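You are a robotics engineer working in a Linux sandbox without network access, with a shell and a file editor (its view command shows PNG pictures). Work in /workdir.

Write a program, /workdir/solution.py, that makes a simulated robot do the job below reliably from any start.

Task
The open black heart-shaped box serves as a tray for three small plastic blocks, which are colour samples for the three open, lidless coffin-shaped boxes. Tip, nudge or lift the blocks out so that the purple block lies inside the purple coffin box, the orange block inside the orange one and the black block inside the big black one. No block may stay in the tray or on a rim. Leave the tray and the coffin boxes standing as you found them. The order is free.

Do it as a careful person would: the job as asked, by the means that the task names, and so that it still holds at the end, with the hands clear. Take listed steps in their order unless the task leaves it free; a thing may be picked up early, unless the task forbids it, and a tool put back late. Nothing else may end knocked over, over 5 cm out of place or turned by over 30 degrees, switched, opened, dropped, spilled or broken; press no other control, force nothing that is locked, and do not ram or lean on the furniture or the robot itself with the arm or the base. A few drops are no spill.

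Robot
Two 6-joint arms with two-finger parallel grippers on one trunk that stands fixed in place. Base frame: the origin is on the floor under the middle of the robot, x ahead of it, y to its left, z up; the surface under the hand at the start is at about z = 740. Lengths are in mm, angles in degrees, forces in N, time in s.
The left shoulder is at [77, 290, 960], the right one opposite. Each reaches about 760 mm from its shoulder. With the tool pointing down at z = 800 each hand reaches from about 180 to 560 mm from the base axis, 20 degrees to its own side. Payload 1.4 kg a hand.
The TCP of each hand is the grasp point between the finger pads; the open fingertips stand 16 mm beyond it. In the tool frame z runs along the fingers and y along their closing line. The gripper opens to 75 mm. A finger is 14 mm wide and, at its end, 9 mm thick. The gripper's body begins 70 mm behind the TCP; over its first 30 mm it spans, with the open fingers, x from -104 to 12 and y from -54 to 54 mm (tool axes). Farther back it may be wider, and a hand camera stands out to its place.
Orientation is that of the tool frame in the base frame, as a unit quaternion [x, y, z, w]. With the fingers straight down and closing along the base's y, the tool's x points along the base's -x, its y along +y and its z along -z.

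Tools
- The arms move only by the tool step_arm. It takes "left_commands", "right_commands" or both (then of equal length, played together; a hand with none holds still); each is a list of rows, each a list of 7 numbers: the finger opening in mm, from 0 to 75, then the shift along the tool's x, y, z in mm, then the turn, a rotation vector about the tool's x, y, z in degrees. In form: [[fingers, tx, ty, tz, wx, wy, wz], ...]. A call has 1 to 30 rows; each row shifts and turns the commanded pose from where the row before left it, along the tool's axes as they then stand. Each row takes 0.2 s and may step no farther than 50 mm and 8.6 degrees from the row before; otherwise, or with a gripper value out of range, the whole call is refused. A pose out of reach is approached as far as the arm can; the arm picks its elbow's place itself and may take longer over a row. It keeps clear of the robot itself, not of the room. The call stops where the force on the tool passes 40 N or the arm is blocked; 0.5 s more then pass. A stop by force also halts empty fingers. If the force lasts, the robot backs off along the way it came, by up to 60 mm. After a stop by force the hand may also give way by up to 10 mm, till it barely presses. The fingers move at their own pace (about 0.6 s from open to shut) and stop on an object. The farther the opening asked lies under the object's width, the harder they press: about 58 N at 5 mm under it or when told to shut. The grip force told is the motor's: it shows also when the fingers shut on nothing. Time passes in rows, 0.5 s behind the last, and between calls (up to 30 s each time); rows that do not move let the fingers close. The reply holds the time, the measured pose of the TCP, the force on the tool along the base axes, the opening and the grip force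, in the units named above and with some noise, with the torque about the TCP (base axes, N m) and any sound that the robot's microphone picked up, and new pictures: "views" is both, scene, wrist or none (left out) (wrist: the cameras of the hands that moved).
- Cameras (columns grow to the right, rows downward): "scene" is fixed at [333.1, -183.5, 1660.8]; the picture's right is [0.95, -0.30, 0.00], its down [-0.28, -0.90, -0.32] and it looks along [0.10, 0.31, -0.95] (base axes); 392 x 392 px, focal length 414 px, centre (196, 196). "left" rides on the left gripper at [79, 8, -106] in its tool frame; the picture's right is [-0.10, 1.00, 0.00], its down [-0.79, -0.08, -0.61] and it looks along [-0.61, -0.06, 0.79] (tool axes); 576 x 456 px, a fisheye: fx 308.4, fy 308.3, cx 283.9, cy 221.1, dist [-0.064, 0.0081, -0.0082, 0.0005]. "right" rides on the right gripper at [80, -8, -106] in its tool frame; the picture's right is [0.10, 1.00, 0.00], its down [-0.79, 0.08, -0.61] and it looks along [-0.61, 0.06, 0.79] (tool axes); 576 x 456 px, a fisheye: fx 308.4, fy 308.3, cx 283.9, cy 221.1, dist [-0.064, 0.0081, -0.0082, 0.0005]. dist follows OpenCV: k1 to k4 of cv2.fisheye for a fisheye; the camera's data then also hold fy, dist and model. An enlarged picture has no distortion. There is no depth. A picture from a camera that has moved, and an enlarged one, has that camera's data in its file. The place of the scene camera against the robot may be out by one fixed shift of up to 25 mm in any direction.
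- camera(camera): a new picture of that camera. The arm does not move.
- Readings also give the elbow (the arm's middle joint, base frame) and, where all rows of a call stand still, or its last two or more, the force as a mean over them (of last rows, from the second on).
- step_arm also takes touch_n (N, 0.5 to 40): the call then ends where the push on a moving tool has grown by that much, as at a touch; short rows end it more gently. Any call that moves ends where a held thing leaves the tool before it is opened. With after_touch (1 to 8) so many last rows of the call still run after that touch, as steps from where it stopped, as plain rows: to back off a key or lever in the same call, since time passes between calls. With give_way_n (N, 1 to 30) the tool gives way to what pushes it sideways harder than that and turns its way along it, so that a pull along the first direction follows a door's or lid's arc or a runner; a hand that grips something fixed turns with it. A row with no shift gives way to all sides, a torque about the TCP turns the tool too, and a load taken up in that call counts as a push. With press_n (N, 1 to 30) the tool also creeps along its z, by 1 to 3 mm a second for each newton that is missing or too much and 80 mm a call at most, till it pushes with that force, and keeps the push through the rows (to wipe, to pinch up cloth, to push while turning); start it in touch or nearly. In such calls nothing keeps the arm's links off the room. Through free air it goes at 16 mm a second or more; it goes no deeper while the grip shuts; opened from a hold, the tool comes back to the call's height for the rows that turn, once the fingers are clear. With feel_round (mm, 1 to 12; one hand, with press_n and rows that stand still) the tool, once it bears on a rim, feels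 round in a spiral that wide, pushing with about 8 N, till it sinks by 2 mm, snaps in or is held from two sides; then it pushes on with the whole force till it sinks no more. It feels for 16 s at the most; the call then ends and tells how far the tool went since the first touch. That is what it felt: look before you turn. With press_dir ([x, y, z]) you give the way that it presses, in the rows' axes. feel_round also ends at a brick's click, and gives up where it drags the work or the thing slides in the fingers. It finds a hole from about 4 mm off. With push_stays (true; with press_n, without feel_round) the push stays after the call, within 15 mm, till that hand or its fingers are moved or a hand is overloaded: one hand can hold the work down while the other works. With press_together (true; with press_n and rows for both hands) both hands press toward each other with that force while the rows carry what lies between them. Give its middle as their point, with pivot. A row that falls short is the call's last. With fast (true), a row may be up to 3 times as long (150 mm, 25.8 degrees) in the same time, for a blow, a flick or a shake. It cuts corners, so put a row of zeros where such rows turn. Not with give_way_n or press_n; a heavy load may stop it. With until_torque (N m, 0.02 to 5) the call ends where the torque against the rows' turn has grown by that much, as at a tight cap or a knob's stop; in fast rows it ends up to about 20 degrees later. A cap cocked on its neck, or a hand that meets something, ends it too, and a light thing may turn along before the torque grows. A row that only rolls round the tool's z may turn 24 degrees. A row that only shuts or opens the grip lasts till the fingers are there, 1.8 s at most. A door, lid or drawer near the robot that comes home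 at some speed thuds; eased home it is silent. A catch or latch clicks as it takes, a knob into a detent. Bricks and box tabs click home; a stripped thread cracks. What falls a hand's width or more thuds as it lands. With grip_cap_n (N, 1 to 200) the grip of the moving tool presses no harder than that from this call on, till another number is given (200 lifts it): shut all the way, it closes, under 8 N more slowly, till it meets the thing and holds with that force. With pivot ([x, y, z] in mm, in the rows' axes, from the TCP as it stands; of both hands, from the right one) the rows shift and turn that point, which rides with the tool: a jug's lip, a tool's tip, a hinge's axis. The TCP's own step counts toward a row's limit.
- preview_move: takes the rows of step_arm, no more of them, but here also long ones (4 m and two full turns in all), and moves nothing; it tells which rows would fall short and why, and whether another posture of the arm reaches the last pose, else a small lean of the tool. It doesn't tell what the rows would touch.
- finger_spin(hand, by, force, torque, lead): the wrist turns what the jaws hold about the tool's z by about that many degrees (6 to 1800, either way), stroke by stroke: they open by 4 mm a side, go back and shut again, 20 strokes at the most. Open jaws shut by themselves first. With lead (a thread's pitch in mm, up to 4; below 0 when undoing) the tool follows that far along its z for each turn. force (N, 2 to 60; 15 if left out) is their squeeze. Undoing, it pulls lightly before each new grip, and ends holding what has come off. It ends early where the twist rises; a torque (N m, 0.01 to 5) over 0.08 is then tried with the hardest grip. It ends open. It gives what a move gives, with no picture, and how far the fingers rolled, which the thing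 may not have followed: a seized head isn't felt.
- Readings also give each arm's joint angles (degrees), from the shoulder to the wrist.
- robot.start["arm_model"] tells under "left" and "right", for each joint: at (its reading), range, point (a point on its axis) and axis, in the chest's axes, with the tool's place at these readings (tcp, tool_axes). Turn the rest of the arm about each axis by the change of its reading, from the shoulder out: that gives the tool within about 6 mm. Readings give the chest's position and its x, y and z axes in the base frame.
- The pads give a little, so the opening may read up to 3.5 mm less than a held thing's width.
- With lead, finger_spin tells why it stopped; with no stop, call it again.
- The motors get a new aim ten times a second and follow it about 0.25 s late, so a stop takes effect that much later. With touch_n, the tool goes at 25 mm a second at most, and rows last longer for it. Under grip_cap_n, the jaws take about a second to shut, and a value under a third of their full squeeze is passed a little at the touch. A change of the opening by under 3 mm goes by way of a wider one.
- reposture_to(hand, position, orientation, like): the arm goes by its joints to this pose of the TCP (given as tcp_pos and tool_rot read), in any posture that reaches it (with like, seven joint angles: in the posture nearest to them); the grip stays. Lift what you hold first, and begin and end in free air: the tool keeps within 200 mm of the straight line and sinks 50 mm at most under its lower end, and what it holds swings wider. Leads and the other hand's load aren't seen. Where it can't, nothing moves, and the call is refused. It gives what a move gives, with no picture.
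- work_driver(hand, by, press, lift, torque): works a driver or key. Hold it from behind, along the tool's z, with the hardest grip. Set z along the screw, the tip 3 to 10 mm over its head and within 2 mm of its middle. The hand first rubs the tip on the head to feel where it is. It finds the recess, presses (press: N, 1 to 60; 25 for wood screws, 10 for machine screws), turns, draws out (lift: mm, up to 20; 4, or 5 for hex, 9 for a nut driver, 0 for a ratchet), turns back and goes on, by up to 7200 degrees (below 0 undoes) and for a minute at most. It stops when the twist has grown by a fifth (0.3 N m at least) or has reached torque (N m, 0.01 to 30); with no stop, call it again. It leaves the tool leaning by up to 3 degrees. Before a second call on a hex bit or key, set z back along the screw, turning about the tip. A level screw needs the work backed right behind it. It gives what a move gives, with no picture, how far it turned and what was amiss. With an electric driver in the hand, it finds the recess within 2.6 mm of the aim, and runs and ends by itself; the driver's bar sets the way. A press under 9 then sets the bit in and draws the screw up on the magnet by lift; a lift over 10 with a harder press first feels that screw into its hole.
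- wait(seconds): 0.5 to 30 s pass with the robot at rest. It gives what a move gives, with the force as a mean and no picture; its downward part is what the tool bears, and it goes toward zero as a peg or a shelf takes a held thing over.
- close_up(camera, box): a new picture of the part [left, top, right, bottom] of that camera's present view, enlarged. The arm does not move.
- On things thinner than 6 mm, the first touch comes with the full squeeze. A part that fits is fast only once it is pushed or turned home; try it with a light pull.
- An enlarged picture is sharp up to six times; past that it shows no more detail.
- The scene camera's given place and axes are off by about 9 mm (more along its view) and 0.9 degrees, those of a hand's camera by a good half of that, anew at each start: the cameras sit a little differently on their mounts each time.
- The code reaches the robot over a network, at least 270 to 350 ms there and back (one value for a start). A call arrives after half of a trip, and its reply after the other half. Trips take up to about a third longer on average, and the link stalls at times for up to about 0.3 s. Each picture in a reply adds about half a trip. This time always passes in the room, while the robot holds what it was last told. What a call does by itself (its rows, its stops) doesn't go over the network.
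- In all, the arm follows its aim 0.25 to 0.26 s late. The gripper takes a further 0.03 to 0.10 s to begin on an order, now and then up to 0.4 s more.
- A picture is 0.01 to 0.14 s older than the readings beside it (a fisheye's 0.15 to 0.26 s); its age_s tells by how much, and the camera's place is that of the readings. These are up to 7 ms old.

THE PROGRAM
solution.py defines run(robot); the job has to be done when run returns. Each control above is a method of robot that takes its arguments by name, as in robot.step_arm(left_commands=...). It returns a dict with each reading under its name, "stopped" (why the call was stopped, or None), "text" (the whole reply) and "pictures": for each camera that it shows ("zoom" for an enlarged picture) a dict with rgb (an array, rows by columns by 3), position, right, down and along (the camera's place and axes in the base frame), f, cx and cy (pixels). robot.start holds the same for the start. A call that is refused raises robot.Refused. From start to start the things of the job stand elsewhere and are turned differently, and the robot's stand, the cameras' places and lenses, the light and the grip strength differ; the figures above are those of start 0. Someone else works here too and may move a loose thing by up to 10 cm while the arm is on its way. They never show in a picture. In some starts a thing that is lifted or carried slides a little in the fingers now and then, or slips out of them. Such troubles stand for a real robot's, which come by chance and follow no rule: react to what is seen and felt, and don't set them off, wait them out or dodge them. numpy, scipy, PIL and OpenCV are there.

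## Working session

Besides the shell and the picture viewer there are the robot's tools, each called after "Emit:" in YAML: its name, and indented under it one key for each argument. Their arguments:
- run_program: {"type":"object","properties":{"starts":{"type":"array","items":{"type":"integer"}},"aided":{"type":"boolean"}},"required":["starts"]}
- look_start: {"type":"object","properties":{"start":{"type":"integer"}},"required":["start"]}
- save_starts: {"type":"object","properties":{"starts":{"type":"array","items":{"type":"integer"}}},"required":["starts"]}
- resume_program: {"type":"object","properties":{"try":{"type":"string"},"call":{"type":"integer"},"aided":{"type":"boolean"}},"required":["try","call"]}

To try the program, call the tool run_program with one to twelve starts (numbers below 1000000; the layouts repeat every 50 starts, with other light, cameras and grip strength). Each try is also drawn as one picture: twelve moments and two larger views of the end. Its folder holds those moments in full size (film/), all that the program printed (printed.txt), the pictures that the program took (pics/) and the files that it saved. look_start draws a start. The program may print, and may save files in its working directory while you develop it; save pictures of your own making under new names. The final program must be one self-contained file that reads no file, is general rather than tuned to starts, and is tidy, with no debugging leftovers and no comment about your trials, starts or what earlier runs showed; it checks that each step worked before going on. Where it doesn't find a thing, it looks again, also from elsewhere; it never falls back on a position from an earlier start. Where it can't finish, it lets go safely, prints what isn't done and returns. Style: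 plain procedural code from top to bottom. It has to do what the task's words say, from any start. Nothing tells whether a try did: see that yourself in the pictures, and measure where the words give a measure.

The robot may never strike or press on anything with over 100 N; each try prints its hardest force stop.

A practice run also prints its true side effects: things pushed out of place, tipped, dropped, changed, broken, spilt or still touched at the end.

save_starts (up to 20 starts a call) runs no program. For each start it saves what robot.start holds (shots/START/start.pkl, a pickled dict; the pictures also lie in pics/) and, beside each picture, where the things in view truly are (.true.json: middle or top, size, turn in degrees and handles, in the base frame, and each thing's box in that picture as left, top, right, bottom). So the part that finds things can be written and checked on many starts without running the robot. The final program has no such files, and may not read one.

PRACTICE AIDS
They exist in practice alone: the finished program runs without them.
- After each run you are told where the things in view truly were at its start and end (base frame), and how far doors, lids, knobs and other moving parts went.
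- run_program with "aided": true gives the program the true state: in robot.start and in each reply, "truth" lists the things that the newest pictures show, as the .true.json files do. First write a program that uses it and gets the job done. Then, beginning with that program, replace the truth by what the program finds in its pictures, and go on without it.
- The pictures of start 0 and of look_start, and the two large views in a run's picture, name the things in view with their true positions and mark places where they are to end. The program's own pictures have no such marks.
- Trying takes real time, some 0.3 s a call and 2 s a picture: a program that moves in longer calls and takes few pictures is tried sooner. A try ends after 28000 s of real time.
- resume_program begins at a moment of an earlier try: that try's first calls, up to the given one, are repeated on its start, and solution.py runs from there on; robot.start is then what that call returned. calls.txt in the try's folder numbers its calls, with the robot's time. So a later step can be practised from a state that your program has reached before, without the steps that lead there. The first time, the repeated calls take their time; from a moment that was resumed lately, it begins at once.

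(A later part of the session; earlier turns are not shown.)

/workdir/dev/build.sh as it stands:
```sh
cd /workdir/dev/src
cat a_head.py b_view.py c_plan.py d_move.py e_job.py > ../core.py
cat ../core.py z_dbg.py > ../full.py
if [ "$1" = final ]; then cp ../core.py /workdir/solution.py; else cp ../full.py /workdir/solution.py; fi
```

Emit:
run_program:
  starts: [110,111,113,116]

```text
start 110: the program ran to its end; ended at 523 s after 144 calls; force stops 0; side effects: none; picture: runs/018_start110/film.png
truly, at the start (base frame, mm): broken-off print support middle [453.0, 14.0, 748.0], turned -45.0 degrees; coffin box middle [568.0, -97.0, 759.0], turned -131.0 degrees; broken-off print support middle [488.0, 7.0, 748.0], turned -45.0 degrees; small coffin box middle [548.0, 99.0, 755.0], turned -137.0 degrees; broken-off print support middle [460.0, -21.0, 748.0], turned -45.0 degrees; small coffin box middle [343.0, -81.0, 755.0], turned -84.0 degrees; heart box middle [461.0, 8.0, 761.0], turned -135.0 degrees; tuck of the large white mailer box middle [515.0, -232.0, 806.0], turned to 86.0 degrees (shut 0.0, open 90.0); lid of the large white mailer box middle [518.0, -291.0, 817.0], turned to 192.4 degrees (shut 0.0, open 205.0); right dust flap of the large white mailer box middle [432.0, -399.0, 844.0], turned to 125.0 degrees (shut 0.0, open 200.0); steel rod middle [528.0, -178.0, 744.0], turned -135.0 degrees; gridded measuring board middle [516.0, -352.0, 752.0], turned -130.0 degrees; large white mailer box middle [523.0, -397.0, 794.0], turned -177.0 degrees; sticky note pack middle [641.0, 132.0, 744.0], turned -135.0 degrees; ghost earrings on card middle [657.0, 182.0, 747.0], turned -135.0 degrees; left dust flap of the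 large white mailer box middle [605.0, -391.0, 848.0], turned to 96.0 degrees (shut 0.0, open 200.0)
truly, at the end (base frame, mm): broken-off print support middle [600.0, -106.0, 749.0], turned 68.0 degrees; coffin box middle [568.0, -97.0, 759.0], turned -131.0 degrees; broken-off print support middle [561.0, 85.0, 748.0], turned -44.0 degrees; small coffin box middle [548.0, 99.0, 755.0], turned -137.0 degrees; broken-off print support middle [344.0, -81.0, 748.0], turned 17.0 degrees; small coffin box middle [343.0, -81.0, 755.0], turned -84.0 degrees; right dust flap of the large white mailer box middle [432.0, -399.0, 844.0], turned to 125.0 degrees (shut 0.0, open 200.0); lid of the large white mailer box middle [518.0, -291.0, 817.0], turned to 192.4 degrees (shut 0.0, open 205.0); tuck of the large white mailer box middle [515.0, -232.0, 806.0], turned to 86.0 degrees (shut 0.0, open 90.0); large white mailer box middle [523.0, -397.0, 794.0], turned -177.0 degrees; tuck of the brown mailer box middle [468.0, -586.0, 884.0], turned to 78.0 degrees (shut 0.0, open 90.0); right dust flap of the brown mailer box middle [376.0, -583.0, 810.0], turned to 96.0 degrees (shut 0.0, open 200.0); gridded measuring board middle [516.0, -352.0, 752.0], turned -130.0 degrees; left dust flap of the large white mailer box middle [605.0, -391.0, 848.0], turned to 96.0 degrees (shut 0.0, open 200.0); lid of the brown mailer box middle [461.0, -593.0, 834.0], turned to 104.0 degrees (shut 0.0, open 205.0); power key of the postal scale middle [226.0, -572.0, 759.0], slid to -0.0 (shut 0.0, open 2.0)
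truly, parts that move: tuck of the large white mailer box turns from 0 (shut) to 90 (open) degrees: 86 at the start, 86 to 86 on the way, 86 at the end; lid of the large white mailer box turns from 0 (shut) to 205 (open) degrees: 192.4 at the start, 192.4 to 192.4 on the way, 192.4 at the end; right dust flap of the large white mailer box turns from 0 (shut) to 200 (open) degrees: 125 at the start, 125 to 125 on the way, 125 at the end; left dust flap of the large white mailer box turns from 0 (shut) to 200 (open) degrees: 96 at the start, 96 to 96 on the way, 96 at the end; tuck of the brown mailer box turns from 0 (shut) to 90 (open) degrees: 78 at the start, 78 to 78 on the way, 78 at the end; right dust flap of the brown mailer box turns from 0 (shut) to 200 (open) degrees: 96 at the start, 96 to 96 on the way, 96 at the end; lid of the brown mailer box turns from 0 (shut) to 205 (open) degrees: 104 at the start, 104 to 104 on the way, 104 at the end; power key of the postal scale slides from 0 (shut) to 2 (open) mm: -0 at the start, -0 to -0 on the way, -0 at the end
The purple block is seen in its coffin box.
The orange block is seen in its coffin box.
The black block is seen in its coffin box.
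fails: ['approach purple']

start 111: the program ran to its end; ended at 478 s after 136 calls; force stops 0; side effects: none; picture: runs/018_start111/film.png
truly, at the start (base frame, mm): broken-off print support middle [453.0, 14.0, 748.0], turned -45.0 degrees; coffin box middle [554.0, -89.0, 759.0], turned -45.0 degrees; broken-off print support middle [488.0, 7.0, 748.0], turned -45.0 degrees; small coffin box middle [584.0, 39.0, 755.0], turned -132.0 degrees; broken-off print support middle [460.0, -21.0, 748.0], turned -45.0 degrees; small coffin box middle [344.0, -81.0, 755.0], turned -164.0 degrees; heart box middle [461.0, 8.0, 761.0], turned -135.0 degrees; tuck of the large white mailer box middle [515.0, -232.0, 806.0], turned to 86.0 degrees (shut 0.0, open 90.0); right dust flap of the large white mailer box middle [432.0, -399.0, 844.0], turned to 125.0 degrees (shut 0.0, open 200.0); lid of the large white mailer box middle [518.0, -291.0, 817.0], turned to 192.4 degrees (shut 0.0, open 205.0); steel rod middle [528.0, -178.0, 744.0], turned -135.0 degrees; sticky note pack middle [641.0, 132.0, 744.0], turned -135.0 degrees; ghost earrings on card middle [657.0, 183.0, 747.0], turned -135.0 degrees; skull charm middle [676.0, 80.0, 743.0], turned -135.0 degrees
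truly, at the end (base frame, mm): broken-off print support middle [573.0, -78.0, 749.0], turned -79.0 degrees; coffin box middle [554.0, -89.0, 759.0], turned -45.0 degrees; broken-off print support middle [594.0, 25.0, 748.0], turned -33.0 degrees; small coffin box middle [584.0, 39.0, 755.0], turned -132.0 degrees; broken-off print support middle [344.0, -115.0, 748.0], turned -75.0 degrees; small coffin box middle [343.0, -111.0, 755.0], turned -164.0 degrees; right dust flap of the large white mailer box middle [432.0, -399.0, 844.0], turned to 125.0 degrees (shut 0.0, open 200.0); lid of the large white mailer box middle [518.0, -291.0, 817.0], turned to 192.4 degrees (shut 0.0, open 205.0); tuck of the large white mailer box middle [515.0, -232.0, 806.0], turned to 86.0 degrees (shut 0.0, open 90.0); large white mailer box middle [523.0, -396.0, 794.0], turned -177.0 degrees; tuck of the brown mailer box middle [468.0, -586.0, 884.0], turned to 78.0 degrees (shut 0.0, open 90.0); right dust flap of the brown mailer box middle [377.0, -582.0, 810.0], turned to 96.0 degrees (shut 0.0, open 200.0); gridded measuring board middle [516.0, -352.0, 752.0], turned -130.0 degrees; left dust flap of the large white mailer box middle [605.0, -391.0, 848.0], turned to 96.0 degrees (shut 0.0, open 200.0); lid of the brown mailer box middle [461.0, -593.0, 834.0], turned to 104.0 degrees (shut 0.0, open 205.0); power key of the postal scale middle [226.0, -572.0, 759.0], slid to -0.0 (shut 0.0, open 2.0)
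truly, parts that move: tuck of the large white mailer box turns from 0 (shut) to 90 (open) degrees: 86 at the start, 86 to 86 on the way, 86 at the end; right dust flap of the large white mailer box turns from 0 (shut) to 200 (open) degrees: 125 at the start, 125 to 125 on the way, 125 at the end; lid of the large white mailer box turns from 0 (shut) to 205 (open) degrees: 192.4 at the start, 192.4 to 192.4 on the way, 192.4 at the end; tuck of the brown mailer box turns from 0 (shut) to 90 (open) degrees: 78 at the start, 78 to 78 on the way, 78 at the end; right dust flap of the brown mailer box turns from 0 (shut) to 200 (open) degrees: 96 at the start, 96 to 96 on the way, 96 at the end; left dust flap of the large white mailer box turns from 0 (shut) to 200 (open) degrees: 96 at the start, 96 to 96 on the way, 96 at the end; lid of the brown mailer box turns from 0 (shut) to 205 (open) degrees: 104 at the start, 104 to 104 on the way, 104 at the end; power key of the postal scale slides from 0 (shut) to 2 (open) mm: -0 at the start, -0 to -0 on the way, -0 at the end
The purple block is seen in its coffin box.
The orange block is seen in its coffin box.
The black block is seen in its coffin box.
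fails: ['approach purple']

start 113: the program ran to its end; ended at 415 s after 120 calls; force stops 0; side effects: none; picture: runs/018_start113/film.png
truly, at the start (base frame, mm): broken-off print support middle [523.0, 14.0, 748.0], turned -45.0 degrees; coffin box middle [625.0, -89.0, 759.0], turned -45.0 degrees; broken-off print support middle [559.0, 7.0, 748.0], turned -45.0 degrees; small coffin box middle [629.0, 100.0, 755.0], turned 37.0 degrees; broken-off print support middle [530.0, -21.0, 748.0], turned -45.0 degrees; small coffin box middle [390.0, -118.0, 755.0], turned 137.0 degrees; heart box middle [531.0, 8.0, 761.0], turned -135.0 degrees; tuck of the large white mailer box middle [586.0, -232.0, 806.0], turned to 86.0 degrees (shut 0.0, open 90.0); right dust flap of the large white mailer box middle [502.0, -399.0, 844.0], turned to 125.0 degrees (shut 0.0, open 200.0); lid of the large white mailer box middle [589.0, -291.0, 817.0], turned to 192.4 degrees (shut 0.0, open 205.0); steel rod middle [599.0, -178.0, 744.0], turned -135.0 degrees; small coffin box lid middle [164.0, -442.0, 745.0], turned -135.0 degrees; gridded measuring board middle [587.0, -352.0, 752.0], turned -130.0 degrees; large white mailer box middle [594.0, -396.0, 794.0], turned -177.0 degrees
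truly, at the end (base frame, mm): broken-off print support middle [628.0, -90.0, 749.0], turned -113.0 degrees; coffin box middle [625.0, -89.0, 759.0], turned -45.0 degrees; broken-off print support middle [625.0, 113.0, 748.0], turned -43.0 degrees; small coffin box middle [629.0, 100.0, 755.0], turned 37.0 degrees; broken-off print support middle [381.0, -132.0, 748.0], turned -43.0 degrees; small coffin box middle [390.0, -118.0, 755.0], turned 137.0 degrees; right dust flap of the large white mailer box middle [502.0, -399.0, 844.0], turned to 125.0 degrees (shut 0.0, open 200.0); small coffin box lid middle [164.0, -442.0, 745.0], turned -135.0 degrees; lid of the large white mailer box middle [589.0, -291.0, 817.0], turned to 192.4 degrees (shut 0.0, open 205.0); right dust flap of the brown mailer box middle [447.0, -582.0, 810.0], turned to 96.0 degrees (shut 0.0, open 200.0); power key of the postal scale middle [296.0, -572.0, 759.0], slid to -0.0 (shut 0.0, open 2.0); tuck of the large white mailer box middle [586.0, -232.0, 806.0], turned to 86.0 degrees (shut 0.0, open 90.0); tuck of the brown mailer box middle [538.0, -586.0, 884.0], turned to 78.0 degrees (shut 0.0, open 90.0); large white mailer box middle [594.0, -396.0, 794.0], turned -177.0 degrees; gridded measuring board middle [587.0, -352.0, 752.0], turned -130.0 degrees; lid of the brown mailer box middle [532.0, -593.0, 834.0], turned to 104.0 degrees (shut 0.0, open 205.0)
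truly, parts that move: tuck of the large white mailer box turns from 0 (shut) to 90 (open) degrees: 86 at the start, 86 to 86 on the way, 86 at the end; right dust flap of the large white mailer box turns from 0 (shut) to 200 (open) degrees: 125 at the start, 125 to 125 on the way, 125 at the end; lid of the large white mailer box turns from 0 (shut) to 205 (open) degrees: 192.4 at the start, 192.4 to 192.4 on the way, 192.4 at the end; right dust flap of the brown mailer box turns from 0 (shut) to 200 (open) degrees: 96 at the start, 96 to 96 on the way, 96 at the end; power key of the postal scale slides from 0 (shut) to 2 (open) mm: -0 at the start, -0 to -0 on the way, -0 at the end; tuck of the brown mailer box turns from 0 (shut) to 90 (open) degrees: 78 at the start, 78 to 78 on the way, 78 at the end; lid of the brown mailer box turns from 0 (shut) to 205 (open) degrees: 104 at the start, 104 to 104 on the way, 104 at the end; pill case lid turns from 0 (shut) to 115 (open) degrees: -0 at the start, -0 to -0 on the way, -0 at the end
The purple block is seen in its coffin box.
The orange block is seen in its coffin box.
The black block is seen in its coffin box.
fails: []

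start 116: the program ran to its end; ended at 404 s after 119 calls; force stops 0; side effects: none; picture: runs/018_start116/film.png
truly, at the start (base frame, mm): broken-off print support middle [488.0, 50.0, 748.0], turned -45.0 degrees; coffin box middle [589.0, -53.0, 759.0], turned -45.0 degrees; broken-off print support middle [523.0, 43.0, 748.0], turned -45.0 degrees; small coffin box middle [588.0, 123.0, 755.0], turned -135.0 degrees; broken-off print support middle [495.0, 14.0, 748.0], turned -45.0 degrees; small coffin box middle [363.0, -61.0, 755.0], turned -8.0 degrees; right dust flap of the large white mailer box middle [467.0, -363.0, 844.0], turned to 125.0 degrees (shut 0.0, open 200.0); tuck of the large white mailer box middle [551.0, -196.0, 806.0], turned to 86.0 degrees (shut 0.0, open 90.0); lid of the large white mailer box middle [554.0, -256.0, 817.0], turned to 192.4 degrees (shut 0.0, open 205.0); steel rod middle [563.0, -142.0, 744.0], turned -135.0 degrees; heart box middle [496.0, 43.0, 761.0], turned -135.0 degrees; gridded measuring board middle [551.0, -317.0, 752.0], turned -130.0 degrees; large white mailer box middle [559.0, -361.0, 794.0], turned -177.0 degrees; small coffin box lid middle [128.0, -407.0, 745.0], turned -135.0 degrees; left dust flap of the large white mailer box middle [640.0, -355.0, 848.0], turned to 96.0 degrees (shut 0.0, open 200.0); right dust flap of the brown mailer box middle [412.0, -547.0, 810.0], turned to 96.0 degrees (shut 0.0, open 200.0)
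truly, at the end (base frame, mm): broken-off print support middle [604.0, -47.0, 748.0], turned -38.0 degrees; coffin box middle [589.0, -53.0, 759.0], turned -44.0 degrees; broken-off print support middle [602.0, 116.0, 748.0], turned -41.0 degrees; small coffin box middle [588.0, 123.0, 755.0], turned -135.0 degrees; broken-off print support middle [366.0, -40.0, 748.0], turned -99.0 degrees; small coffin box middle [363.0, -61.0, 755.0], turned -8.0 degrees; right dust flap of the large white mailer box middle [467.0, -363.0, 844.0], turned to 125.0 degrees (shut 0.0, open 200.0); right dust flap of the brown mailer box middle [412.0, -547.0, 810.0], turned to 96.0 degrees (shut 0.0, open 200.0); lid of the large white mailer box middle [554.0, -256.0, 817.0], turned to 192.4 degrees (shut 0.0, open 205.0); tuck of the brown mailer box middle [503.0, -551.0, 884.0], turned to 78.0 degrees (shut 0.0, open 90.0); power key of the postal scale middle [261.0, -537.0, 759.0], slid to -0.0 (shut 0.0, open 2.0); large white mailer box middle [559.0, -361.0, 794.0], turned -177.0 degrees; small coffin box lid middle [128.0, -407.0, 745.0], turned -135.0 degrees; tuck of the large white mailer box middle [551.0, -196.0, 806.0], turned to 86.0 degrees (shut 0.0, open 90.0); lid of the brown mailer box middle [496.0, -558.0, 834.0], turned to 104.0 degrees (shut 0.0, open 205.0); gridded measuring board middle [551.0, -317.0, 752.0], turned -130.0 degrees
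truly, parts that move: right dust flap of the large white mailer box turns from 0 (shut) to 200 (open) degrees: 125 at the start, 125 to 125 on the way, 125 at the end; tuck of the large white mailer box turns from 0 (shut) to 90 (open) degrees: 86 at the start, 86 to 86 on the way, 86 at the end; lid of the large white mailer box turns from 0 (shut) to 205 (open) degrees: 192.4 at the start, 192.4 to 192.4 on the way, 192.4 at the end; left dust flap of the large white mailer box turns from 0 (shut) to 200 (open) degrees: 96 at the start, 96 to 96 on the way, 96 at the end; right dust flap of the brown mailer box turns from 0 (shut) to 200 (open) degrees: 96 at the start, 96 to 96 on the way, 96 at the end; tuck of the brown mailer box turns from 0 (shut) to 90 (open) degrees: 78 at the start, 78 to 78 on the way, 78 at the end; power key of the postal scale slides from 0 (shut) to 2 (open) mm: -0 at the start, -0 to -0 on the way, -0 at the end; lid of the brown mailer box turns from 0 (shut) to 205 (open) degrees: 104 at the start, 104 to 104 on the way, 104 at the end
The purple block is seen in its coffin box.
The orange block is seen in its coffin box.
The black block is seen in its coffin box.
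fails: []
```

```bash
cd /workdir/runs && for d in 018_*; do echo == $d; grep -E "FAKE|FAIL|seek_box left|survey|STOP" $d/trace.txt | cut -c1-150; done
```

```text
== 018_start110
7|3 survey [] 19.1s
7|3 FAKE tray [-80.6  31.7]
19|51 seek_box left tray NONE lift 4 | t0.40 t0.37 t0.24 t0.33 t0.29 t0.35 t0.32 t0.35 t0.35 t0.25 t0.25 t0.43 t0.22 t0.22 t0.27 t0.39 t0.27 t0.21 t0.
19|51 approach FAILED purple 13.2s
19|51 transfer FAILED ['purple'] 25.9s
27|74 survey [] 18.0s
27|74 FAKE tray [-81.6  17.2]
30|110 seek_box left tray (454 -27 225) lift 5 | t0.91 t0.38 t0.37 t0.40 t0.36 t0.38 7.2s
68|215 survey ['orange'] 18.4s
68|215 FAKE tray [-51.4  33.6]
71|250 seek_box left tray (454 -27 225) lift 5 | t0.41 t0.31 t1.02 t0.28 t0.47 t0.26 6.9s
92|327 move FAIL [ 566.2 -134.1  779.1] n5 err[ 1.8 -1.6  7.2] 0.8deg F[ 6. -5. -2.] 0.1s
110|347 survey ['black', 'orange'] 40.7s
144|483 survey ['black', 'orange', 'purple'] 39.1s
== 018_start111
7|3 survey [] 19.4s
7|3 FAKE tray [-86.8  34.2]
19|50 seek_box left tray NONE lift -13 | t0.28 t0.30 t0.30 t0.35 t0.36 t0.28 t0.20 t0.27 t0.43 t0.44 t0.24 t0.31 t0.32 t0.32 t0.29 t0.22 t0.17 t0.32 t
19|50 approach FAILED purple 15.1s
19|50 transfer FAILED ['purple'] 27.3s
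26|73 survey [] 18.0s
26|73 FAKE tray [-40.  -39.9]
29|110 seek_box left tray (458 37 225) lift -12 | t0.82 t0.34 t0.41 t0.31 t0.33 t0.31 8.8s
47|180 seek_box left orange (341 -77 195) lift -12 | o1.00 o0.43 o0.14 o0.12 o0.16 o0.09 5.0s
65|221 survey ['orange'] 18.3s
99|336 survey ['black', 'orange'] 18.0s
99|336 FAKE tray [17.9 95.3]
102|373 seek_box left tray (455 37 225) lift -13 | t0.95 t0.45 t0.36 t0.33 t0.25 t0.25 6.5s
136|468 survey ['black', 'orange', 'purple'] 17.6s
== 018_start113
7|3 survey [] 19.7s
7|3 FAKE tray [-15.3  39.3]
15|53 seek_box left tray (508 -0 225) lift 7 | t0.92 t0.32 t0.33 t0.33 t0.35 t0.19 6.6s
43|136 survey ['purple'] 19.6s
43|136 FAKE tray [38.6 28. ]
46|176 seek_box left tray (510 -0 226) lift 7 | t0.86 t0.36 t0.36 t0.28 t0.24 t0.23 7.6s
85|286 survey ['orange', 'purple'] 16.7s
120|406 survey ['black', 'orange', 'purple'] 17.4s
== 018_start116
7|3 survey [] 19.3s
46|127 survey ['purple'] 18.0s
46|127 FAKE tray [-44.1   3. ]
49|164 seek_box left tray (485 31 225) lift 3 | t0.85 t0.29 t0.29 t0.17 t0.21 t0.21 8.9s
79|255 survey ['orange', 'purple'] 17.9s
79|255 FAKE tray [-27.5  67.9]
82|290 seek_box left tray (485 32 225) lift 12 | t0.31 t0.25 t0.92 t0.24 t0.25 t0.30 6.7s
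119|395 survey ['black', 'orange', 'purple'] 17.3s
```

View /workdir/runs/018_start113/film.png

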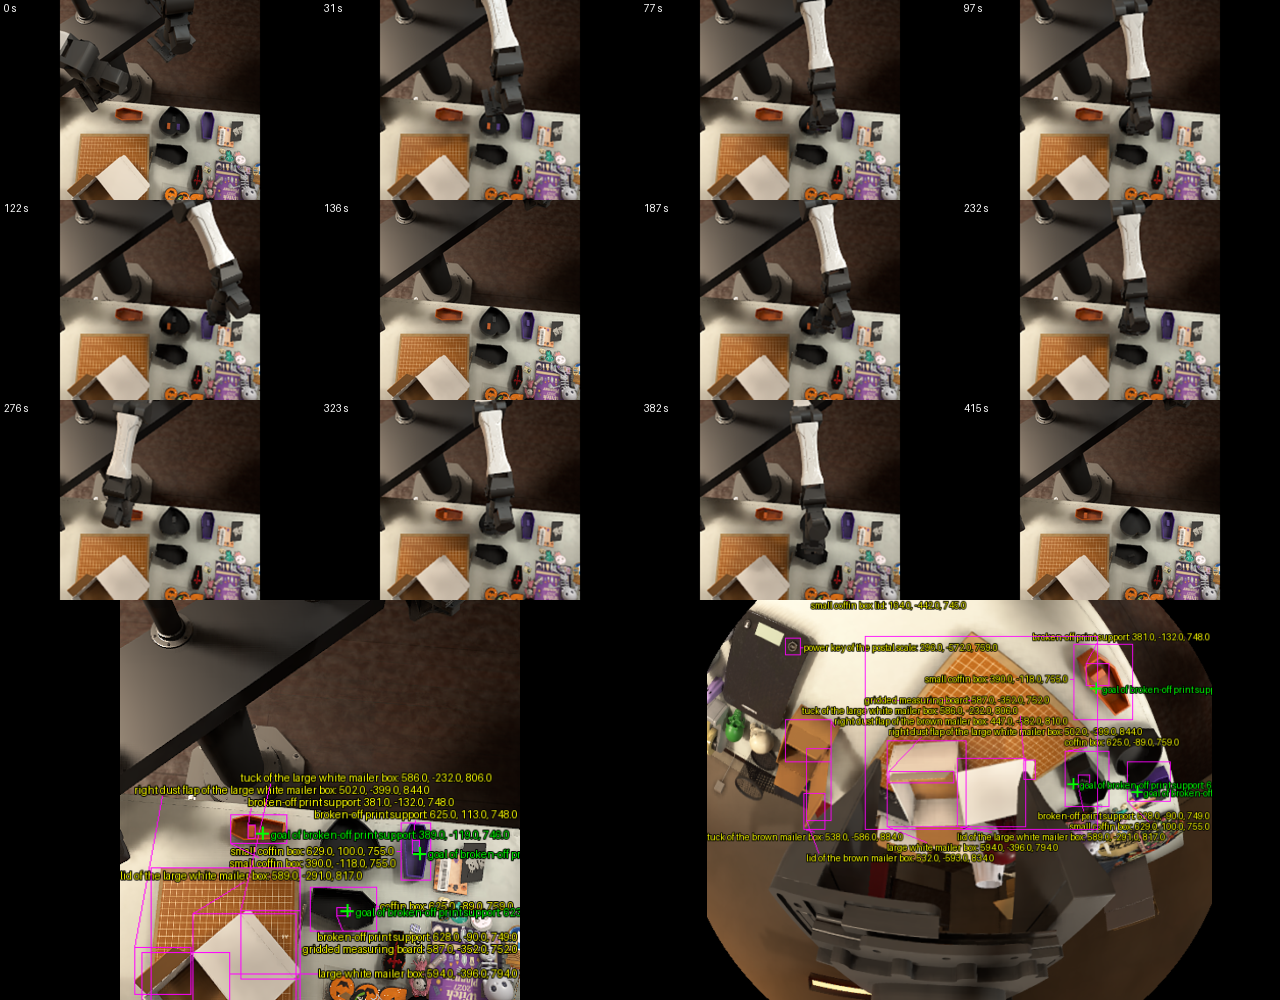

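```bash
cd /workdir/runs/018_start113 && ls film; ls; ls pics | tail -8; python - <<'E'
from PIL import Image
import glob
f=sorted(glob.glob('film/*.png'))
ims=[Image.open(x).convert('RGB') for x in f[-3:]]
print([i.size for i in ims])
H=500
ims=[i.resize((int(i.width*H/i.height),H)) for i in ims]
m=Image.new('RGB',(sum(i.width for i in ims),H)); x=0
for i in ims: m.paste(i,(x,0)); x+=i.width
m.save('/workdir/m.png')
E
```

```text
00_0s.png
01_31s.png
02_77s.png
03_97s.png
04_122s.png
05_136s.png
06_187s.png
07_232s.png
08_276s.png
09_323s.png
10_382s.png
11_415s.png
calls.txt
fb.pkl
film
film.png
log.pkl
pics
printed.txt
snap.pkl
solution.py
trace.txt
143_zoom.json
143_zoom.png
144_zoom.json
144_zoom.png
145_zoom.json
145_zoom.png
146_zoom.json
146_zoom.png
[(640, 400), (640, 400), (640, 400)]
```

View /workdir/m.png

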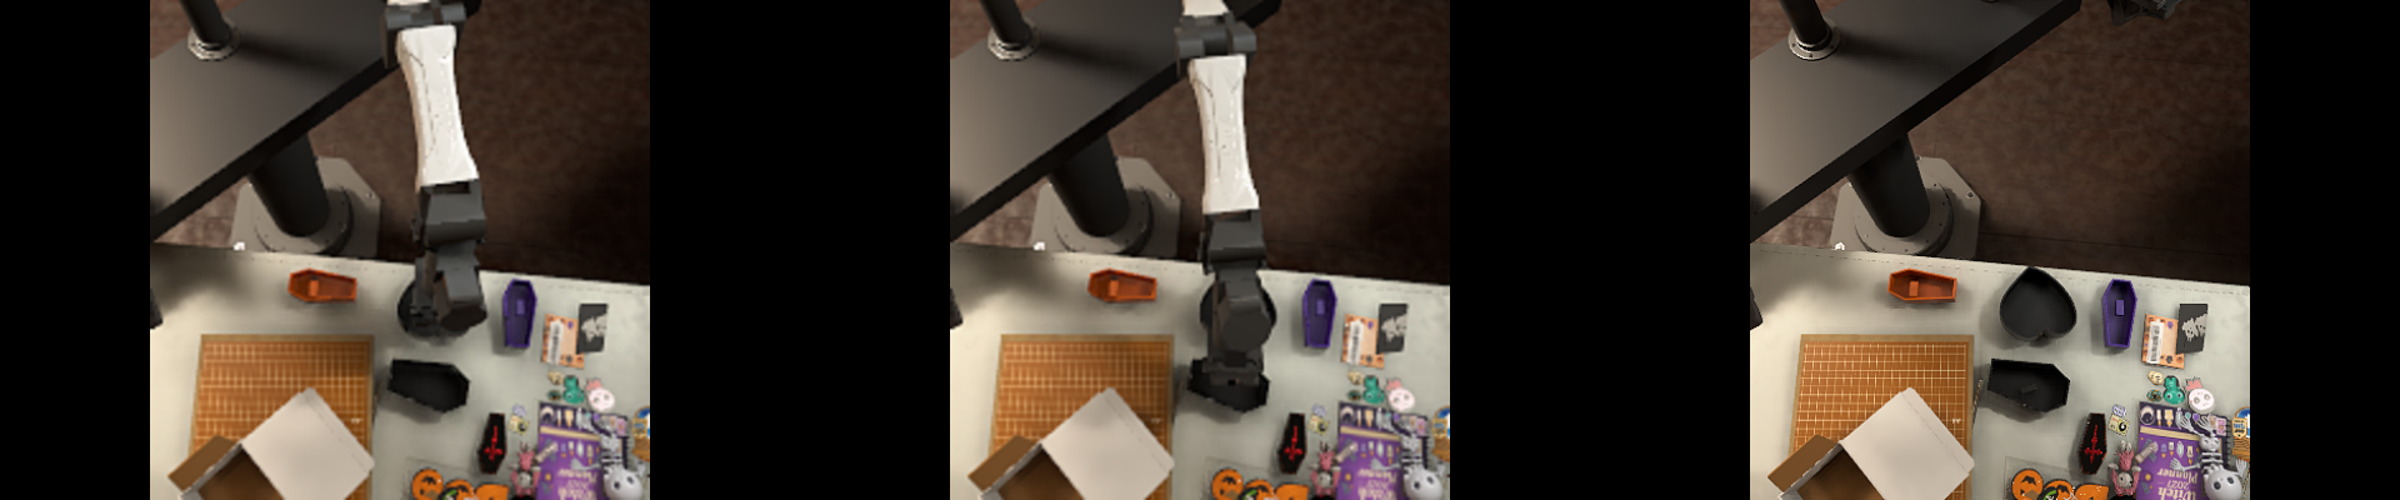

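```bash
cd /workdir/runs && python - <<'E'
from PIL import Image
ims=[Image.open(d+'/film.png').convert('RGB').crop((200,760,500,960)).resize((600,400),Image.LANCZOS) for d in ('018_start113','014_start50')]
m=Image.new('RGB',(1200,400))
for k,i in enumerate(ims): m.paste(i,(600*k,0))
m.save('/workdir/m.png')
E
```

```text
(no output)
```

View /workdir/m.png

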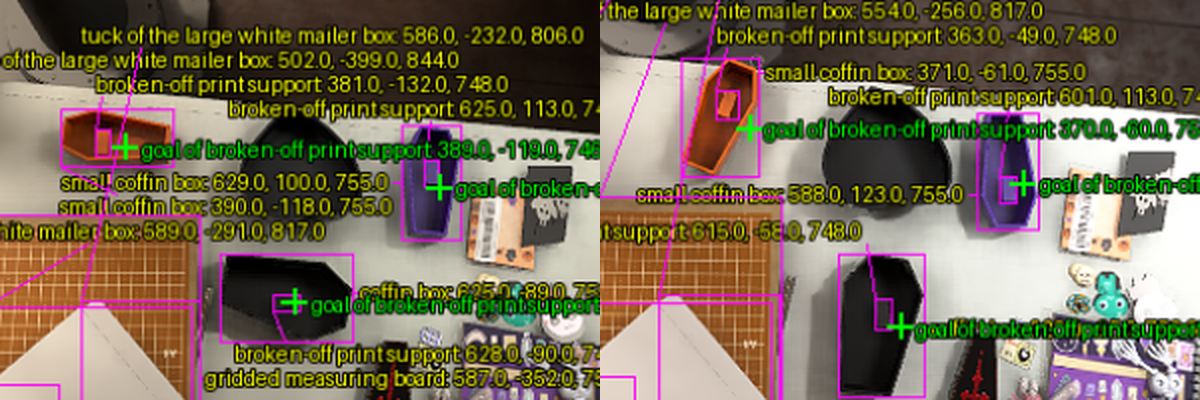

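```bash
cd /workdir/dev && sh build.sh && cmp full.py /workdir/solution.py && cat > chk.py <<'E'
"""Prints, for runs given on the command line, the notable trace lines."""
import sys, re
for d in sys.argv[1:]:
    L = open(d + '/trace.txt').read().splitlines()
    print('==', d, [l[:70] for l in L if re.search('FAIL|STOP| nudge |search_by|seek_box (left|right)', l)][:10])
E
echo ok
```

```text
ok
```

Emit:
run_program:
  starts: [117,118,119,120,121,122,123,124,125,126]

```text
start 117: the program ran to its end; ended at 483 s after 151 calls; force stops 0; side effects: none; picture: runs/019_start117/film.png
truly, at the start (base frame, mm): broken-off print support middle [523.0, 14.0, 748.0], turned -45.0 degrees; coffin box middle [625.0, -89.0, 759.0], turned -45.0 degrees; broken-off print support middle [559.0, 7.0, 748.0], turned -45.0 degrees; small coffin box middle [630.0, 79.0, 755.0], turned 54.0 degrees; broken-off print support middle [530.0, -21.0, 748.0], turned -45.0 degrees; small coffin box middle [411.0, -128.0, 755.0], turned 138.0 degrees; heart box middle [531.0, 8.0, 761.0], turned -135.0 degrees; right dust flap of the large white mailer box middle [502.0, -399.0, 844.0], turned to 125.0 degrees (shut 0.0, open 200.0); tuck of the large white mailer box middle [586.0, -232.0, 806.0], turned to 86.0 degrees (shut 0.0, open 90.0); lid of the large white mailer box middle [589.0, -291.0, 817.0], turned to 192.4 degrees (shut 0.0, open 205.0); small coffin box lid middle [164.0, -442.0, 745.0], turned -135.0 degrees; steel rod middle [599.0, -178.0, 744.0], turned -135.0 degrees; large white mailer box middle [594.0, -397.0, 794.0], turned -177.0 degrees; gridded measuring board middle [587.0, -352.0, 752.0], turned -130.0 degrees
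truly, at the end (base frame, mm): broken-off print support middle [622.0, -85.0, 748.0], turned -10.0 degrees; coffin box middle [625.0, -89.0, 759.0], turned -45.0 degrees; broken-off print support middle [621.0, 88.0, 748.0], turned -29.0 degrees; small coffin box middle [630.0, 79.0, 755.0], turned 54.0 degrees; broken-off print support middle [394.0, -139.0, 748.0], turned -43.0 degrees; small coffin box middle [410.0, -127.0, 755.0], turned 137.0 degrees; right dust flap of the large white mailer box middle [502.0, -399.0, 844.0], turned to 125.0 degrees (shut 0.0, open 200.0); small coffin box lid middle [164.0, -442.0, 745.0], turned -135.0 degrees; lid of the large white mailer box middle [589.0, -291.0, 817.0], turned to 192.4 degrees (shut 0.0, open 205.0); right dust flap of the brown mailer box middle [447.0, -583.0, 810.0], turned to 96.0 degrees (shut 0.0, open 200.0); power key of the postal scale middle [296.0, -572.0, 759.0], slid to -0.0 (shut 0.0, open 2.0); tuck of the large white mailer box middle [586.0, -232.0, 806.0], turned to 86.0 degrees (shut 0.0, open 90.0); tuck of the brown mailer box middle [538.0, -586.0, 884.0], turned to 78.0 degrees (shut 0.0, open 90.0); large white mailer box middle [594.0, -397.0, 794.0], turned -177.0 degrees; gridded measuring board middle [587.0, -352.0, 752.0], turned -130.0 degrees; lid of the brown mailer box middle [532.0, -593.0, 834.0], turned to 104.0 degrees (shut 0.0, open 205.0)
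truly, parts that move: right dust flap of the large white mailer box turns from 0 (shut) to 200 (open) degrees: 125 at the start, 125 to 125 on the way, 125 at the end; tuck of the large white mailer box turns from 0 (shut) to 90 (open) degrees: 86 at the start, 86 to 86 on the way, 86 at the end; lid of the large white mailer box turns from 0 (shut) to 205 (open) degrees: 192.4 at the start, 192.4 to 192.4 on the way, 192.4 at the end; right dust flap of the brown mailer box turns from 0 (shut) to 200 (open) degrees: 96 at the start, 96 to 96 on the way, 96 at the end; power key of the postal scale slides from 0 (shut) to 2 (open) mm: -0 at the start, -0 to -0 on the way, -0 at the end; tuck of the brown mailer box turns from 0 (shut) to 90 (open) degrees: 78 at the start, 78 to 78 on the way, 78 at the end; lid of the brown mailer box turns from 0 (shut) to 205 (open) degrees: 104 at the start, 104 to 104 on the way, 104 at the end; pill case lid turns from 0 (shut) to 115 (open) degrees: -0 at the start, -0 to -0 on the way, -0 at the end
The purple block is seen in its coffin box.
The orange block is seen in its coffin box.
The black block is seen in its coffin box.
fails: ["lower ['tray']", 'pick black']

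start 118: the program ran to its end; ended at 348 s after 103 calls; force stops 0; side effects: none; picture: runs/019_start118/film.png
truly, at the start (base frame, mm): broken-off print support middle [488.0, 49.0, 748.0], turned -45.0 degrees; coffin box middle [589.0, -54.0, 759.0], turned -45.0 degrees; broken-off print support middle [523.0, 42.0, 748.0], turned -45.0 degrees; small coffin box middle [616.0, 112.0, 755.0], turned -130.0 degrees; broken-off print support middle [495.0, 14.0, 748.0], turned -45.0 degrees; small coffin box middle [318.0, -114.0, 755.0], turned 88.0 degrees; heart box middle [496.0, 43.0, 761.0], turned -135.0 degrees; tuck of the large white mailer box middle [551.0, -196.0, 806.0], turned to 86.0 degrees (shut 0.0, open 90.0); right dust flap of the large white mailer box middle [467.0, -364.0, 844.0], turned to 125.0 degrees (shut 0.0, open 200.0); lid of the large white mailer box middle [554.0, -256.0, 817.0], turned to 192.4 degrees (shut 0.0, open 205.0); steel rod middle [563.0, -142.0, 744.0], turned -135.0 degrees; large white mailer box middle [559.0, -361.0, 794.0], turned -177.0 degrees; gridded measuring board middle [551.0, -317.0, 752.0], turned -130.0 degrees; small coffin box lid middle [128.0, -407.0, 745.0], turned -135.0 degrees; sticky note pack middle [676.0, 167.0, 744.0], turned -135.0 degrees; left dust flap of the large white mailer box middle [640.0, -355.0, 848.0], turned to 96.0 degrees (shut 0.0, open 200.0)
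truly, at the end (base frame, mm): broken-off print support middle [599.0, -40.0, 748.0], turned -56.0 degrees; coffin box middle [589.0, -52.0, 759.0], turned -44.0 degrees; broken-off print support middle [632.0, 99.0, 748.0], turned -35.0 degrees; small coffin box middle [616.0, 112.0, 755.0], turned -130.0 degrees; broken-off print support middle [290.0, -116.0, 748.0], turned 15.0 degrees; small coffin box middle [318.0, -114.0, 755.0], turned 88.0 degrees; right dust flap of the large white mailer box middle [467.0, -364.0, 844.0], turned to 125.0 degrees (shut 0.0, open 200.0); right dust flap of the brown mailer box middle [412.0, -547.0, 810.0], turned to 96.0 degrees (shut 0.0, open 200.0); lid of the large white mailer box middle [554.0, -256.0, 817.0], turned to 192.4 degrees (shut 0.0, open 205.0); tuck of the brown mailer box middle [503.0, -551.0, 884.0], turned to 78.0 degrees (shut 0.0, open 90.0); power key of the postal scale middle [261.0, -537.0, 759.0], slid to -0.0 (shut 0.0, open 2.0); large white mailer box middle [559.0, -361.0, 794.0], turned -177.0 degrees; small coffin box lid middle [128.0, -407.0, 745.0], turned -135.0 degrees; tuck of the large white mailer box middle [551.0, -196.0, 806.0], turned to 86.0 degrees (shut 0.0, open 90.0); lid of the brown mailer box middle [496.0, -558.0, 834.0], turned to 104.0 degrees (shut 0.0, open 205.0); gridded measuring board middle [551.0, -317.0, 752.0], turned -130.0 degrees
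truly, parts that move: tuck of the large white mailer box turns from 0 (shut) to 90 (open) degrees: 86 at the start, 86 to 86 on the way, 86 at the end; right dust flap of the large white mailer box turns from 0 (shut) to 200 (open) degrees: 125 at the start, 125 to 125 on the way, 125 at the end; lid of the large white mailer box turns from 0 (shut) to 205 (open) degrees: 192.4 at the start, 192.4 to 192.4 on the way, 192.4 at the end; left dust flap of the large white mailer box turns from 0 (shut) to 200 (open) degrees: 96 at the start, 96 to 96 on the way, 96 at the end; right dust flap of the brown mailer box turns from 0 (shut) to 200 (open) degrees: 96 at the start, 96 to 96 on the way, 96 at the end; tuck of the brown mailer box turns from 0 (shut) to 90 (open) degrees: 78 at the start, 78 to 78 on the way, 78 at the end; power key of the postal scale slides from 0 (shut) to 2 (open) mm: -0 at the start, -0 to -0 on the way, -0 at the end; lid of the brown mailer box turns from 0 (shut) to 205 (open) degrees: 104 at the start, 104 to 104 on the way, 104 at the end
The purple block is seen in its coffin box.
The orange block is seen in its coffin box.
The black block is seen in its coffin box.
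fails: []

start 119: the program ran to its end; ended at 338 s after 103 calls; force stops 0; side effects: none; picture: runs/019_start119/film.png
truly, at the start (base frame, mm): broken-off print support middle [488.0, 50.0, 748.0], turned -45.0 degrees; coffin box middle [589.0, -53.0, 759.0], turned -45.0 degrees; broken-off print support middle [523.0, 43.0, 748.0], turned -45.0 degrees; small coffin box middle [575.0, 142.0, 755.0], turned -132.0 degrees; broken-off print support middle [495.0, 14.0, 748.0], turned -45.0 degrees; small coffin box middle [331.0, -101.0, 755.0], turned 15.0 degrees; tuck of the large white mailer box middle [551.0, -196.0, 806.0], turned to 86.0 degrees (shut 0.0, open 90.0); heart box middle [496.0, 43.0, 761.0], turned -135.0 degrees; lid of the large white mailer box middle [554.0, -256.0, 817.0], turned to 192.4 degrees (shut 0.0, open 205.0); right dust flap of the large white mailer box middle [467.0, -363.0, 844.0], turned to 125.0 degrees (shut 0.0, open 200.0); steel rod middle [563.0, -142.0, 744.0], turned -135.0 degrees; gridded measuring board middle [551.0, -317.0, 752.0], turned -130.0 degrees; large white mailer box middle [559.0, -361.0, 794.0], turned -177.0 degrees; left dust flap of the large white mailer box middle [640.0, -355.0, 848.0], turned to 96.0 degrees (shut 0.0, open 200.0); small coffin box lid middle [128.0, -407.0, 745.0], turned -135.0 degrees
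truly, at the end (base frame, mm): broken-off print support middle [618.0, -45.0, 749.0], turned 1.0 degrees; coffin box middle [589.0, -53.0, 759.0], turned -45.0 degrees; broken-off print support middle [588.0, 130.0, 748.0], turned -14.0 degrees; small coffin box middle [575.0, 142.0, 755.0], turned -132.0 degrees; broken-off print support middle [326.0, -78.0, 748.0], turned -92.0 degrees; small coffin box middle [331.0, -101.0, 755.0], turned 15.0 degrees; right dust flap of the large white mailer box middle [467.0, -363.0, 844.0], turned to 125.0 degrees (shut 0.0, open 200.0); right dust flap of the brown mailer box middle [412.0, -547.0, 810.0], turned to 96.0 degrees (shut 0.0, open 200.0); lid of the large white mailer box middle [554.0, -256.0, 817.0], turned to 192.4 degrees (shut 0.0, open 205.0); tuck of the brown mailer box middle [503.0, -551.0, 884.0], turned to 78.0 degrees (shut 0.0, open 90.0); power key of the postal scale middle [261.0, -537.0, 759.0], slid to -0.0 (shut 0.0, open 2.0); large white mailer box middle [559.0, -361.0, 794.0], turned -177.0 degrees; tuck of the large white mailer box middle [551.0, -196.0, 806.0], turned to 86.0 degrees (shut 0.0, open 90.0); small coffin box lid middle [128.0, -407.0, 745.0], turned -135.0 degrees; lid of the brown mailer box middle [496.0, -558.0, 834.0], turned to 104.0 degrees (shut 0.0, open 205.0); gridded measuring board middle [551.0, -317.0, 752.0], turned -130.0 degrees
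truly, parts that move: tuck of the large white mailer box turns from 0 (shut) to 90 (open) degrees: 86 at the start, 86 to 86 on the way, 86 at the end; lid of the large white mailer box turns from 0 (shut) to 205 (open) degrees: 192.4 at the start, 192.4 to 192.4 on the way, 192.4 at the end; right dust flap of the large white mailer box turns from 0 (shut) to 200 (open) degrees: 125 at the start, 125 to 125 on the way, 125 at the end; left dust flap of the large white mailer box turns from 0 (shut) to 200 (open) degrees: 96 at the start, 96 to 96 on the way, 96 at the end; right dust flap of the brown mailer box turns from 0 (shut) to 200 (open) degrees: 96 at the start, 96 to 96 on the way, 96 at the end; tuck of the brown mailer box turns from 0 (shut) to 90 (open) degrees: 78 at the start, 78 to 78 on the way, 78 at the end; power key of the postal scale slides from 0 (shut) to 2 (open) mm: -0 at the start, -0 to -0 on the way, -0 at the end; lid of the brown mailer box turns from 0 (shut) to 205 (open) degrees: 104 at the start, 104 to 104 on the way, 104 at the end
The purple block is seen in its coffin box.
The orange block is seen in its coffin box.
The black block is seen in its coffin box.
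fails: []

start 120: the program ran to its end; ended at 346 s after 104 calls; force stops 0; side effects: none; picture: runs/019_start120/film.png
truly, at the start (base frame, mm): broken-off print support middle [488.0, 50.0, 748.0], turned -45.0 degrees; coffin box middle [589.0, -53.0, 759.0], turned -45.0 degrees; broken-off print support middle [523.0, 43.0, 748.0], turned -45.0 degrees; small coffin box middle [588.0, 123.0, 755.0], turned -135.0 degrees; broken-off print support middle [495.0, 14.0, 748.0], turned -45.0 degrees; small coffin box middle [360.0, -63.0, 755.0], turned 72.0 degrees; heart box middle [496.0, 43.0, 761.0], turned -135.0 degrees; tuck of the large white mailer box middle [551.0, -196.0, 806.0], turned to 86.0 degrees (shut 0.0, open 90.0); right dust flap of the large white mailer box middle [467.0, -363.0, 844.0], turned to 125.0 degrees (shut 0.0, open 200.0); lid of the large white mailer box middle [554.0, -256.0, 817.0], turned to 192.4 degrees (shut 0.0, open 205.0); steel rod middle [563.0, -142.0, 744.0], turned -135.0 degrees; small coffin box lid middle [128.0, -407.0, 745.0], turned -135.0 degrees
truly, at the end (base frame, mm): broken-off print support middle [604.0, -44.0, 748.0], turned -53.0 degrees; coffin box middle [589.0, -53.0, 759.0], turned -45.0 degrees; broken-off print support middle [591.0, 104.0, 748.0], turned -36.0 degrees; small coffin box middle [588.0, 123.0, 755.0], turned -135.0 degrees; broken-off print support middle [349.0, -61.0, 748.0], turned -21.0 degrees; small coffin box middle [360.0, -63.0, 755.0], turned 72.0 degrees; right dust flap of the large white mailer box middle [467.0, -363.0, 844.0], turned to 125.0 degrees (shut 0.0, open 200.0); right dust flap of the brown mailer box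 middle [412.0, -547.0, 810.0], turned to 96.0 degrees (shut 0.0, open 200.0); lid of the large white mailer box middle [554.0, -256.0, 817.0], turned to 192.4 degrees (shut 0.0, open 205.0); tuck of the brown mailer box middle [503.0, -551.0, 884.0], turned to 78.0 degrees (shut 0.0, open 90.0); power key of the postal scale middle [261.0, -537.0, 759.0], slid to -0.0 (shut 0.0, open 2.0); large white mailer box middle [559.0, -361.0, 794.0], turned -177.0 degrees; small coffin box lid middle [128.0, -407.0, 745.0], turned -135.0 degrees; tuck of the large white mailer box middle [551.0, -196.0, 806.0], turned to 86.0 degrees (shut 0.0, open 90.0); lid of the brown mailer box middle [496.0, -558.0, 834.0], turned to 104.0 degrees (shut 0.0, open 205.0); gridded measuring board middle [551.0, -317.0, 752.0], turned -130.0 degrees
truly, parts that move: tuck of the large white mailer box turns from 0 (shut) to 90 (open) degrees: 86 at the start, 86 to 86 on the way, 86 at the end; right dust flap of the large white mailer box turns from 0 (shut) to 200 (open) degrees: 125 at the start, 125 to 125 on the way, 125 at the end; lid of the large white mailer box turns from 0 (shut) to 205 (open) degrees: 192.4 at the start, 192.4 to 192.4 on the way, 192.4 at the end; right dust flap of the brown mailer box turns from 0 (shut) to 200 (open) degrees: 96 at the start, 96 to 96 on the way, 96 at the end; tuck of the brown mailer box turns from 0 (shut) to 90 (open) degrees: 78 at the start, 78 to 78 on the way, 78 at the end; power key of the postal scale slides from 0 (shut) to 2 (open) mm: -0 at the start, -0 to -0 on the way, -0 at the end; lid of the brown mailer box turns from 0 (shut) to 205 (open) degrees: 104 at the start, 104 to 104 on the way, 104 at the end; pill case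 lid turns from 0 (shut) to 115 (open) degrees: -0 at the start, -0 to -0 on the way, -0 at the end
The purple block is seen in its coffin box.
The orange block is seen in its coffin box.
The black block is seen in its coffin box.
fails: []

start 121: the program ran to its end; ended at 353 s after 108 calls; force stops 0; side effects: none; picture: runs/019_start121/film.png
truly, at the start (base frame, mm): broken-off print support middle [523.0, 85.0, 748.0], turned -45.0 degrees; coffin box middle [625.0, -18.0, 759.0], turned -45.0 degrees; broken-off print support middle [559.0, 78.0, 748.0], turned -45.0 degrees; small coffin box middle [623.0, 159.0, 755.0], turned -135.0 degrees; broken-off print support middle [530.0, 50.0, 748.0], turned -45.0 degrees; small coffin box middle [431.0, -31.0, 755.0], turned -36.0 degrees; tuck of the large white mailer box middle [586.0, -161.0, 806.0], turned to 86.0 degrees (shut 0.0, open 90.0); right dust flap of the large white mailer box middle [502.0, -328.0, 844.0], turned to 125.0 degrees (shut 0.0, open 200.0); heart box middle [531.0, 78.0, 761.0], turned -135.0 degrees; lid of the large white mailer box middle [589.0, -220.0, 817.0], turned to 192.4 degrees (shut 0.0, open 205.0); steel rod middle [599.0, -107.0, 744.0], turned -135.0 degrees; small coffin box lid middle [164.0, -372.0, 745.0], turned -135.0 degrees; gridded measuring board middle [587.0, -282.0, 752.0], turned -130.0 degrees; large white mailer box middle [594.0, -326.0, 794.0], turned -177.0 degrees; left dust flap of the large white mailer box middle [676.0, -320.0, 848.0], turned to 96.0 degrees (shut 0.0, open 200.0)
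truly, at the end (base frame, mm): broken-off print support middle [651.0, -10.0, 748.0], turned -35.0 degrees; coffin box middle [625.0, -18.0, 759.0], turned -45.0 degrees; broken-off print support middle [636.0, 143.0, 748.0], turned -31.0 degrees; small coffin box middle [623.0, 159.0, 755.0], turned -135.0 degrees; broken-off print support middle [437.0, -13.0, 748.0], turned -44.0 degrees; small coffin box middle [431.0, -31.0, 755.0], turned -36.0 degrees; right dust flap of the large white mailer box middle [502.0, -328.0, 844.0], turned to 125.0 degrees (shut 0.0, open 200.0); right dust flap of the brown mailer box middle [447.0, -512.0, 810.0], turned to 96.0 degrees (shut 0.0, open 200.0); power key of the postal scale middle [296.0, -501.0, 759.0], slid to -0.0 (shut 0.0, open 2.0); small coffin box lid middle [164.0, -372.0, 745.0], turned -135.0 degrees; tuck of the brown mailer box middle [538.0, -516.0, 884.0], turned to 78.0 degrees (shut 0.0, open 90.0); lid of the brown mailer box middle [532.0, -522.0, 834.0], turned to 104.0 degrees (shut 0.0, open 205.0); lid of the large white mailer box middle [589.0, -220.0, 817.0], turned to 192.4 degrees (shut 0.0, open 205.0); large white mailer box middle [594.0, -326.0, 794.0], turned -177.0 degrees; postal scale tare button middle [219.0, -579.0, 759.0], slid to -0.0 (shut 0.0, open 2.0); postal scale middle [318.0, -601.0, 749.0], turned -135.0 degrees
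truly, parts that move: tuck of the large white mailer box turns from 0 (shut) to 90 (open) degrees: 86 at the start, 86 to 86 on the way, 86 at the end; right dust flap of the large white mailer box turns from 0 (shut) to 200 (open) degrees: 125 at the start, 125 to 125 on the way, 125 at the end; lid of the large white mailer box turns from 0 (shut) to 205 (open) degrees: 192.4 at the start, 192.4 to 192.4 on the way, 192.4 at the end; left dust flap of the large white mailer box turns from 0 (shut) to 200 (open) degrees: 96 at the start, 96 to 96 on the way, 96 at the end; right dust flap of the brown mailer box turns from 0 (shut) to 200 (open) degrees: 96 at the start, 96 to 96 on the way, 96 at the end; power key of the postal scale slides from 0 (shut) to 2 (open) mm: -0 at the start, -0 to -0 on the way, -0 at the end; tuck of the brown mailer box turns from 0 (shut) to 90 (open) degrees: 78 at the start, 78 to 78 on the way, 78 at the end; lid of the brown mailer box turns from 0 (shut) to 205 (open) degrees: 104 at the start, 104 to 104 on the way, 104 at the end
The purple block is seen in its coffin box.
The orange block is seen in its coffin box.
The black block is seen in its coffin box.
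fails: []

start 122: the program ran to its end; ended at 356 s after 104 calls; force stops 0; side effects: none; picture: runs/019_start122/film.png
truly, at the start (base frame, mm): broken-off print support middle [488.0, 49.0, 748.0], turned -45.0 degrees; coffin box middle [589.0, -54.0, 759.0], turned -45.0 degrees; broken-off print support middle [523.0, 42.0, 748.0], turned -45.0 degrees; small coffin box middle [618.0, 111.0, 755.0], turned 50.0 degrees; broken-off print support middle [495.0, 14.0, 748.0], turned -45.0 degrees; small coffin box middle [357.0, -98.0, 755.0], turned -43.0 degrees; heart box middle [496.0, 43.0, 761.0], turned -135.0 degrees; tuck of the large white mailer box middle [551.0, -196.0, 806.0], turned to 86.0 degrees (shut 0.0, open 90.0); right dust flap of the large white mailer box middle [467.0, -364.0, 844.0], turned to 125.0 degrees (shut 0.0, open 200.0); lid of the large white mailer box middle [554.0, -256.0, 817.0], turned to 192.4 degrees (shut 0.0, open 205.0); steel rod middle [563.0, -142.0, 744.0], turned -135.0 degrees; large white mailer box middle [559.0, -361.0, 794.0], turned -177.0 degrees; gridded measuring board middle [551.0, -317.0, 752.0], turned -130.0 degrees; small coffin box lid middle [128.0, -407.0, 745.0], turned -135.0 degrees; left dust flap of the large white mailer box middle [640.0, -355.0, 848.0], turned to 96.0 degrees (shut 0.0, open 200.0); sticky note pack middle [676.0, 167.0, 744.0], turned -135.0 degrees
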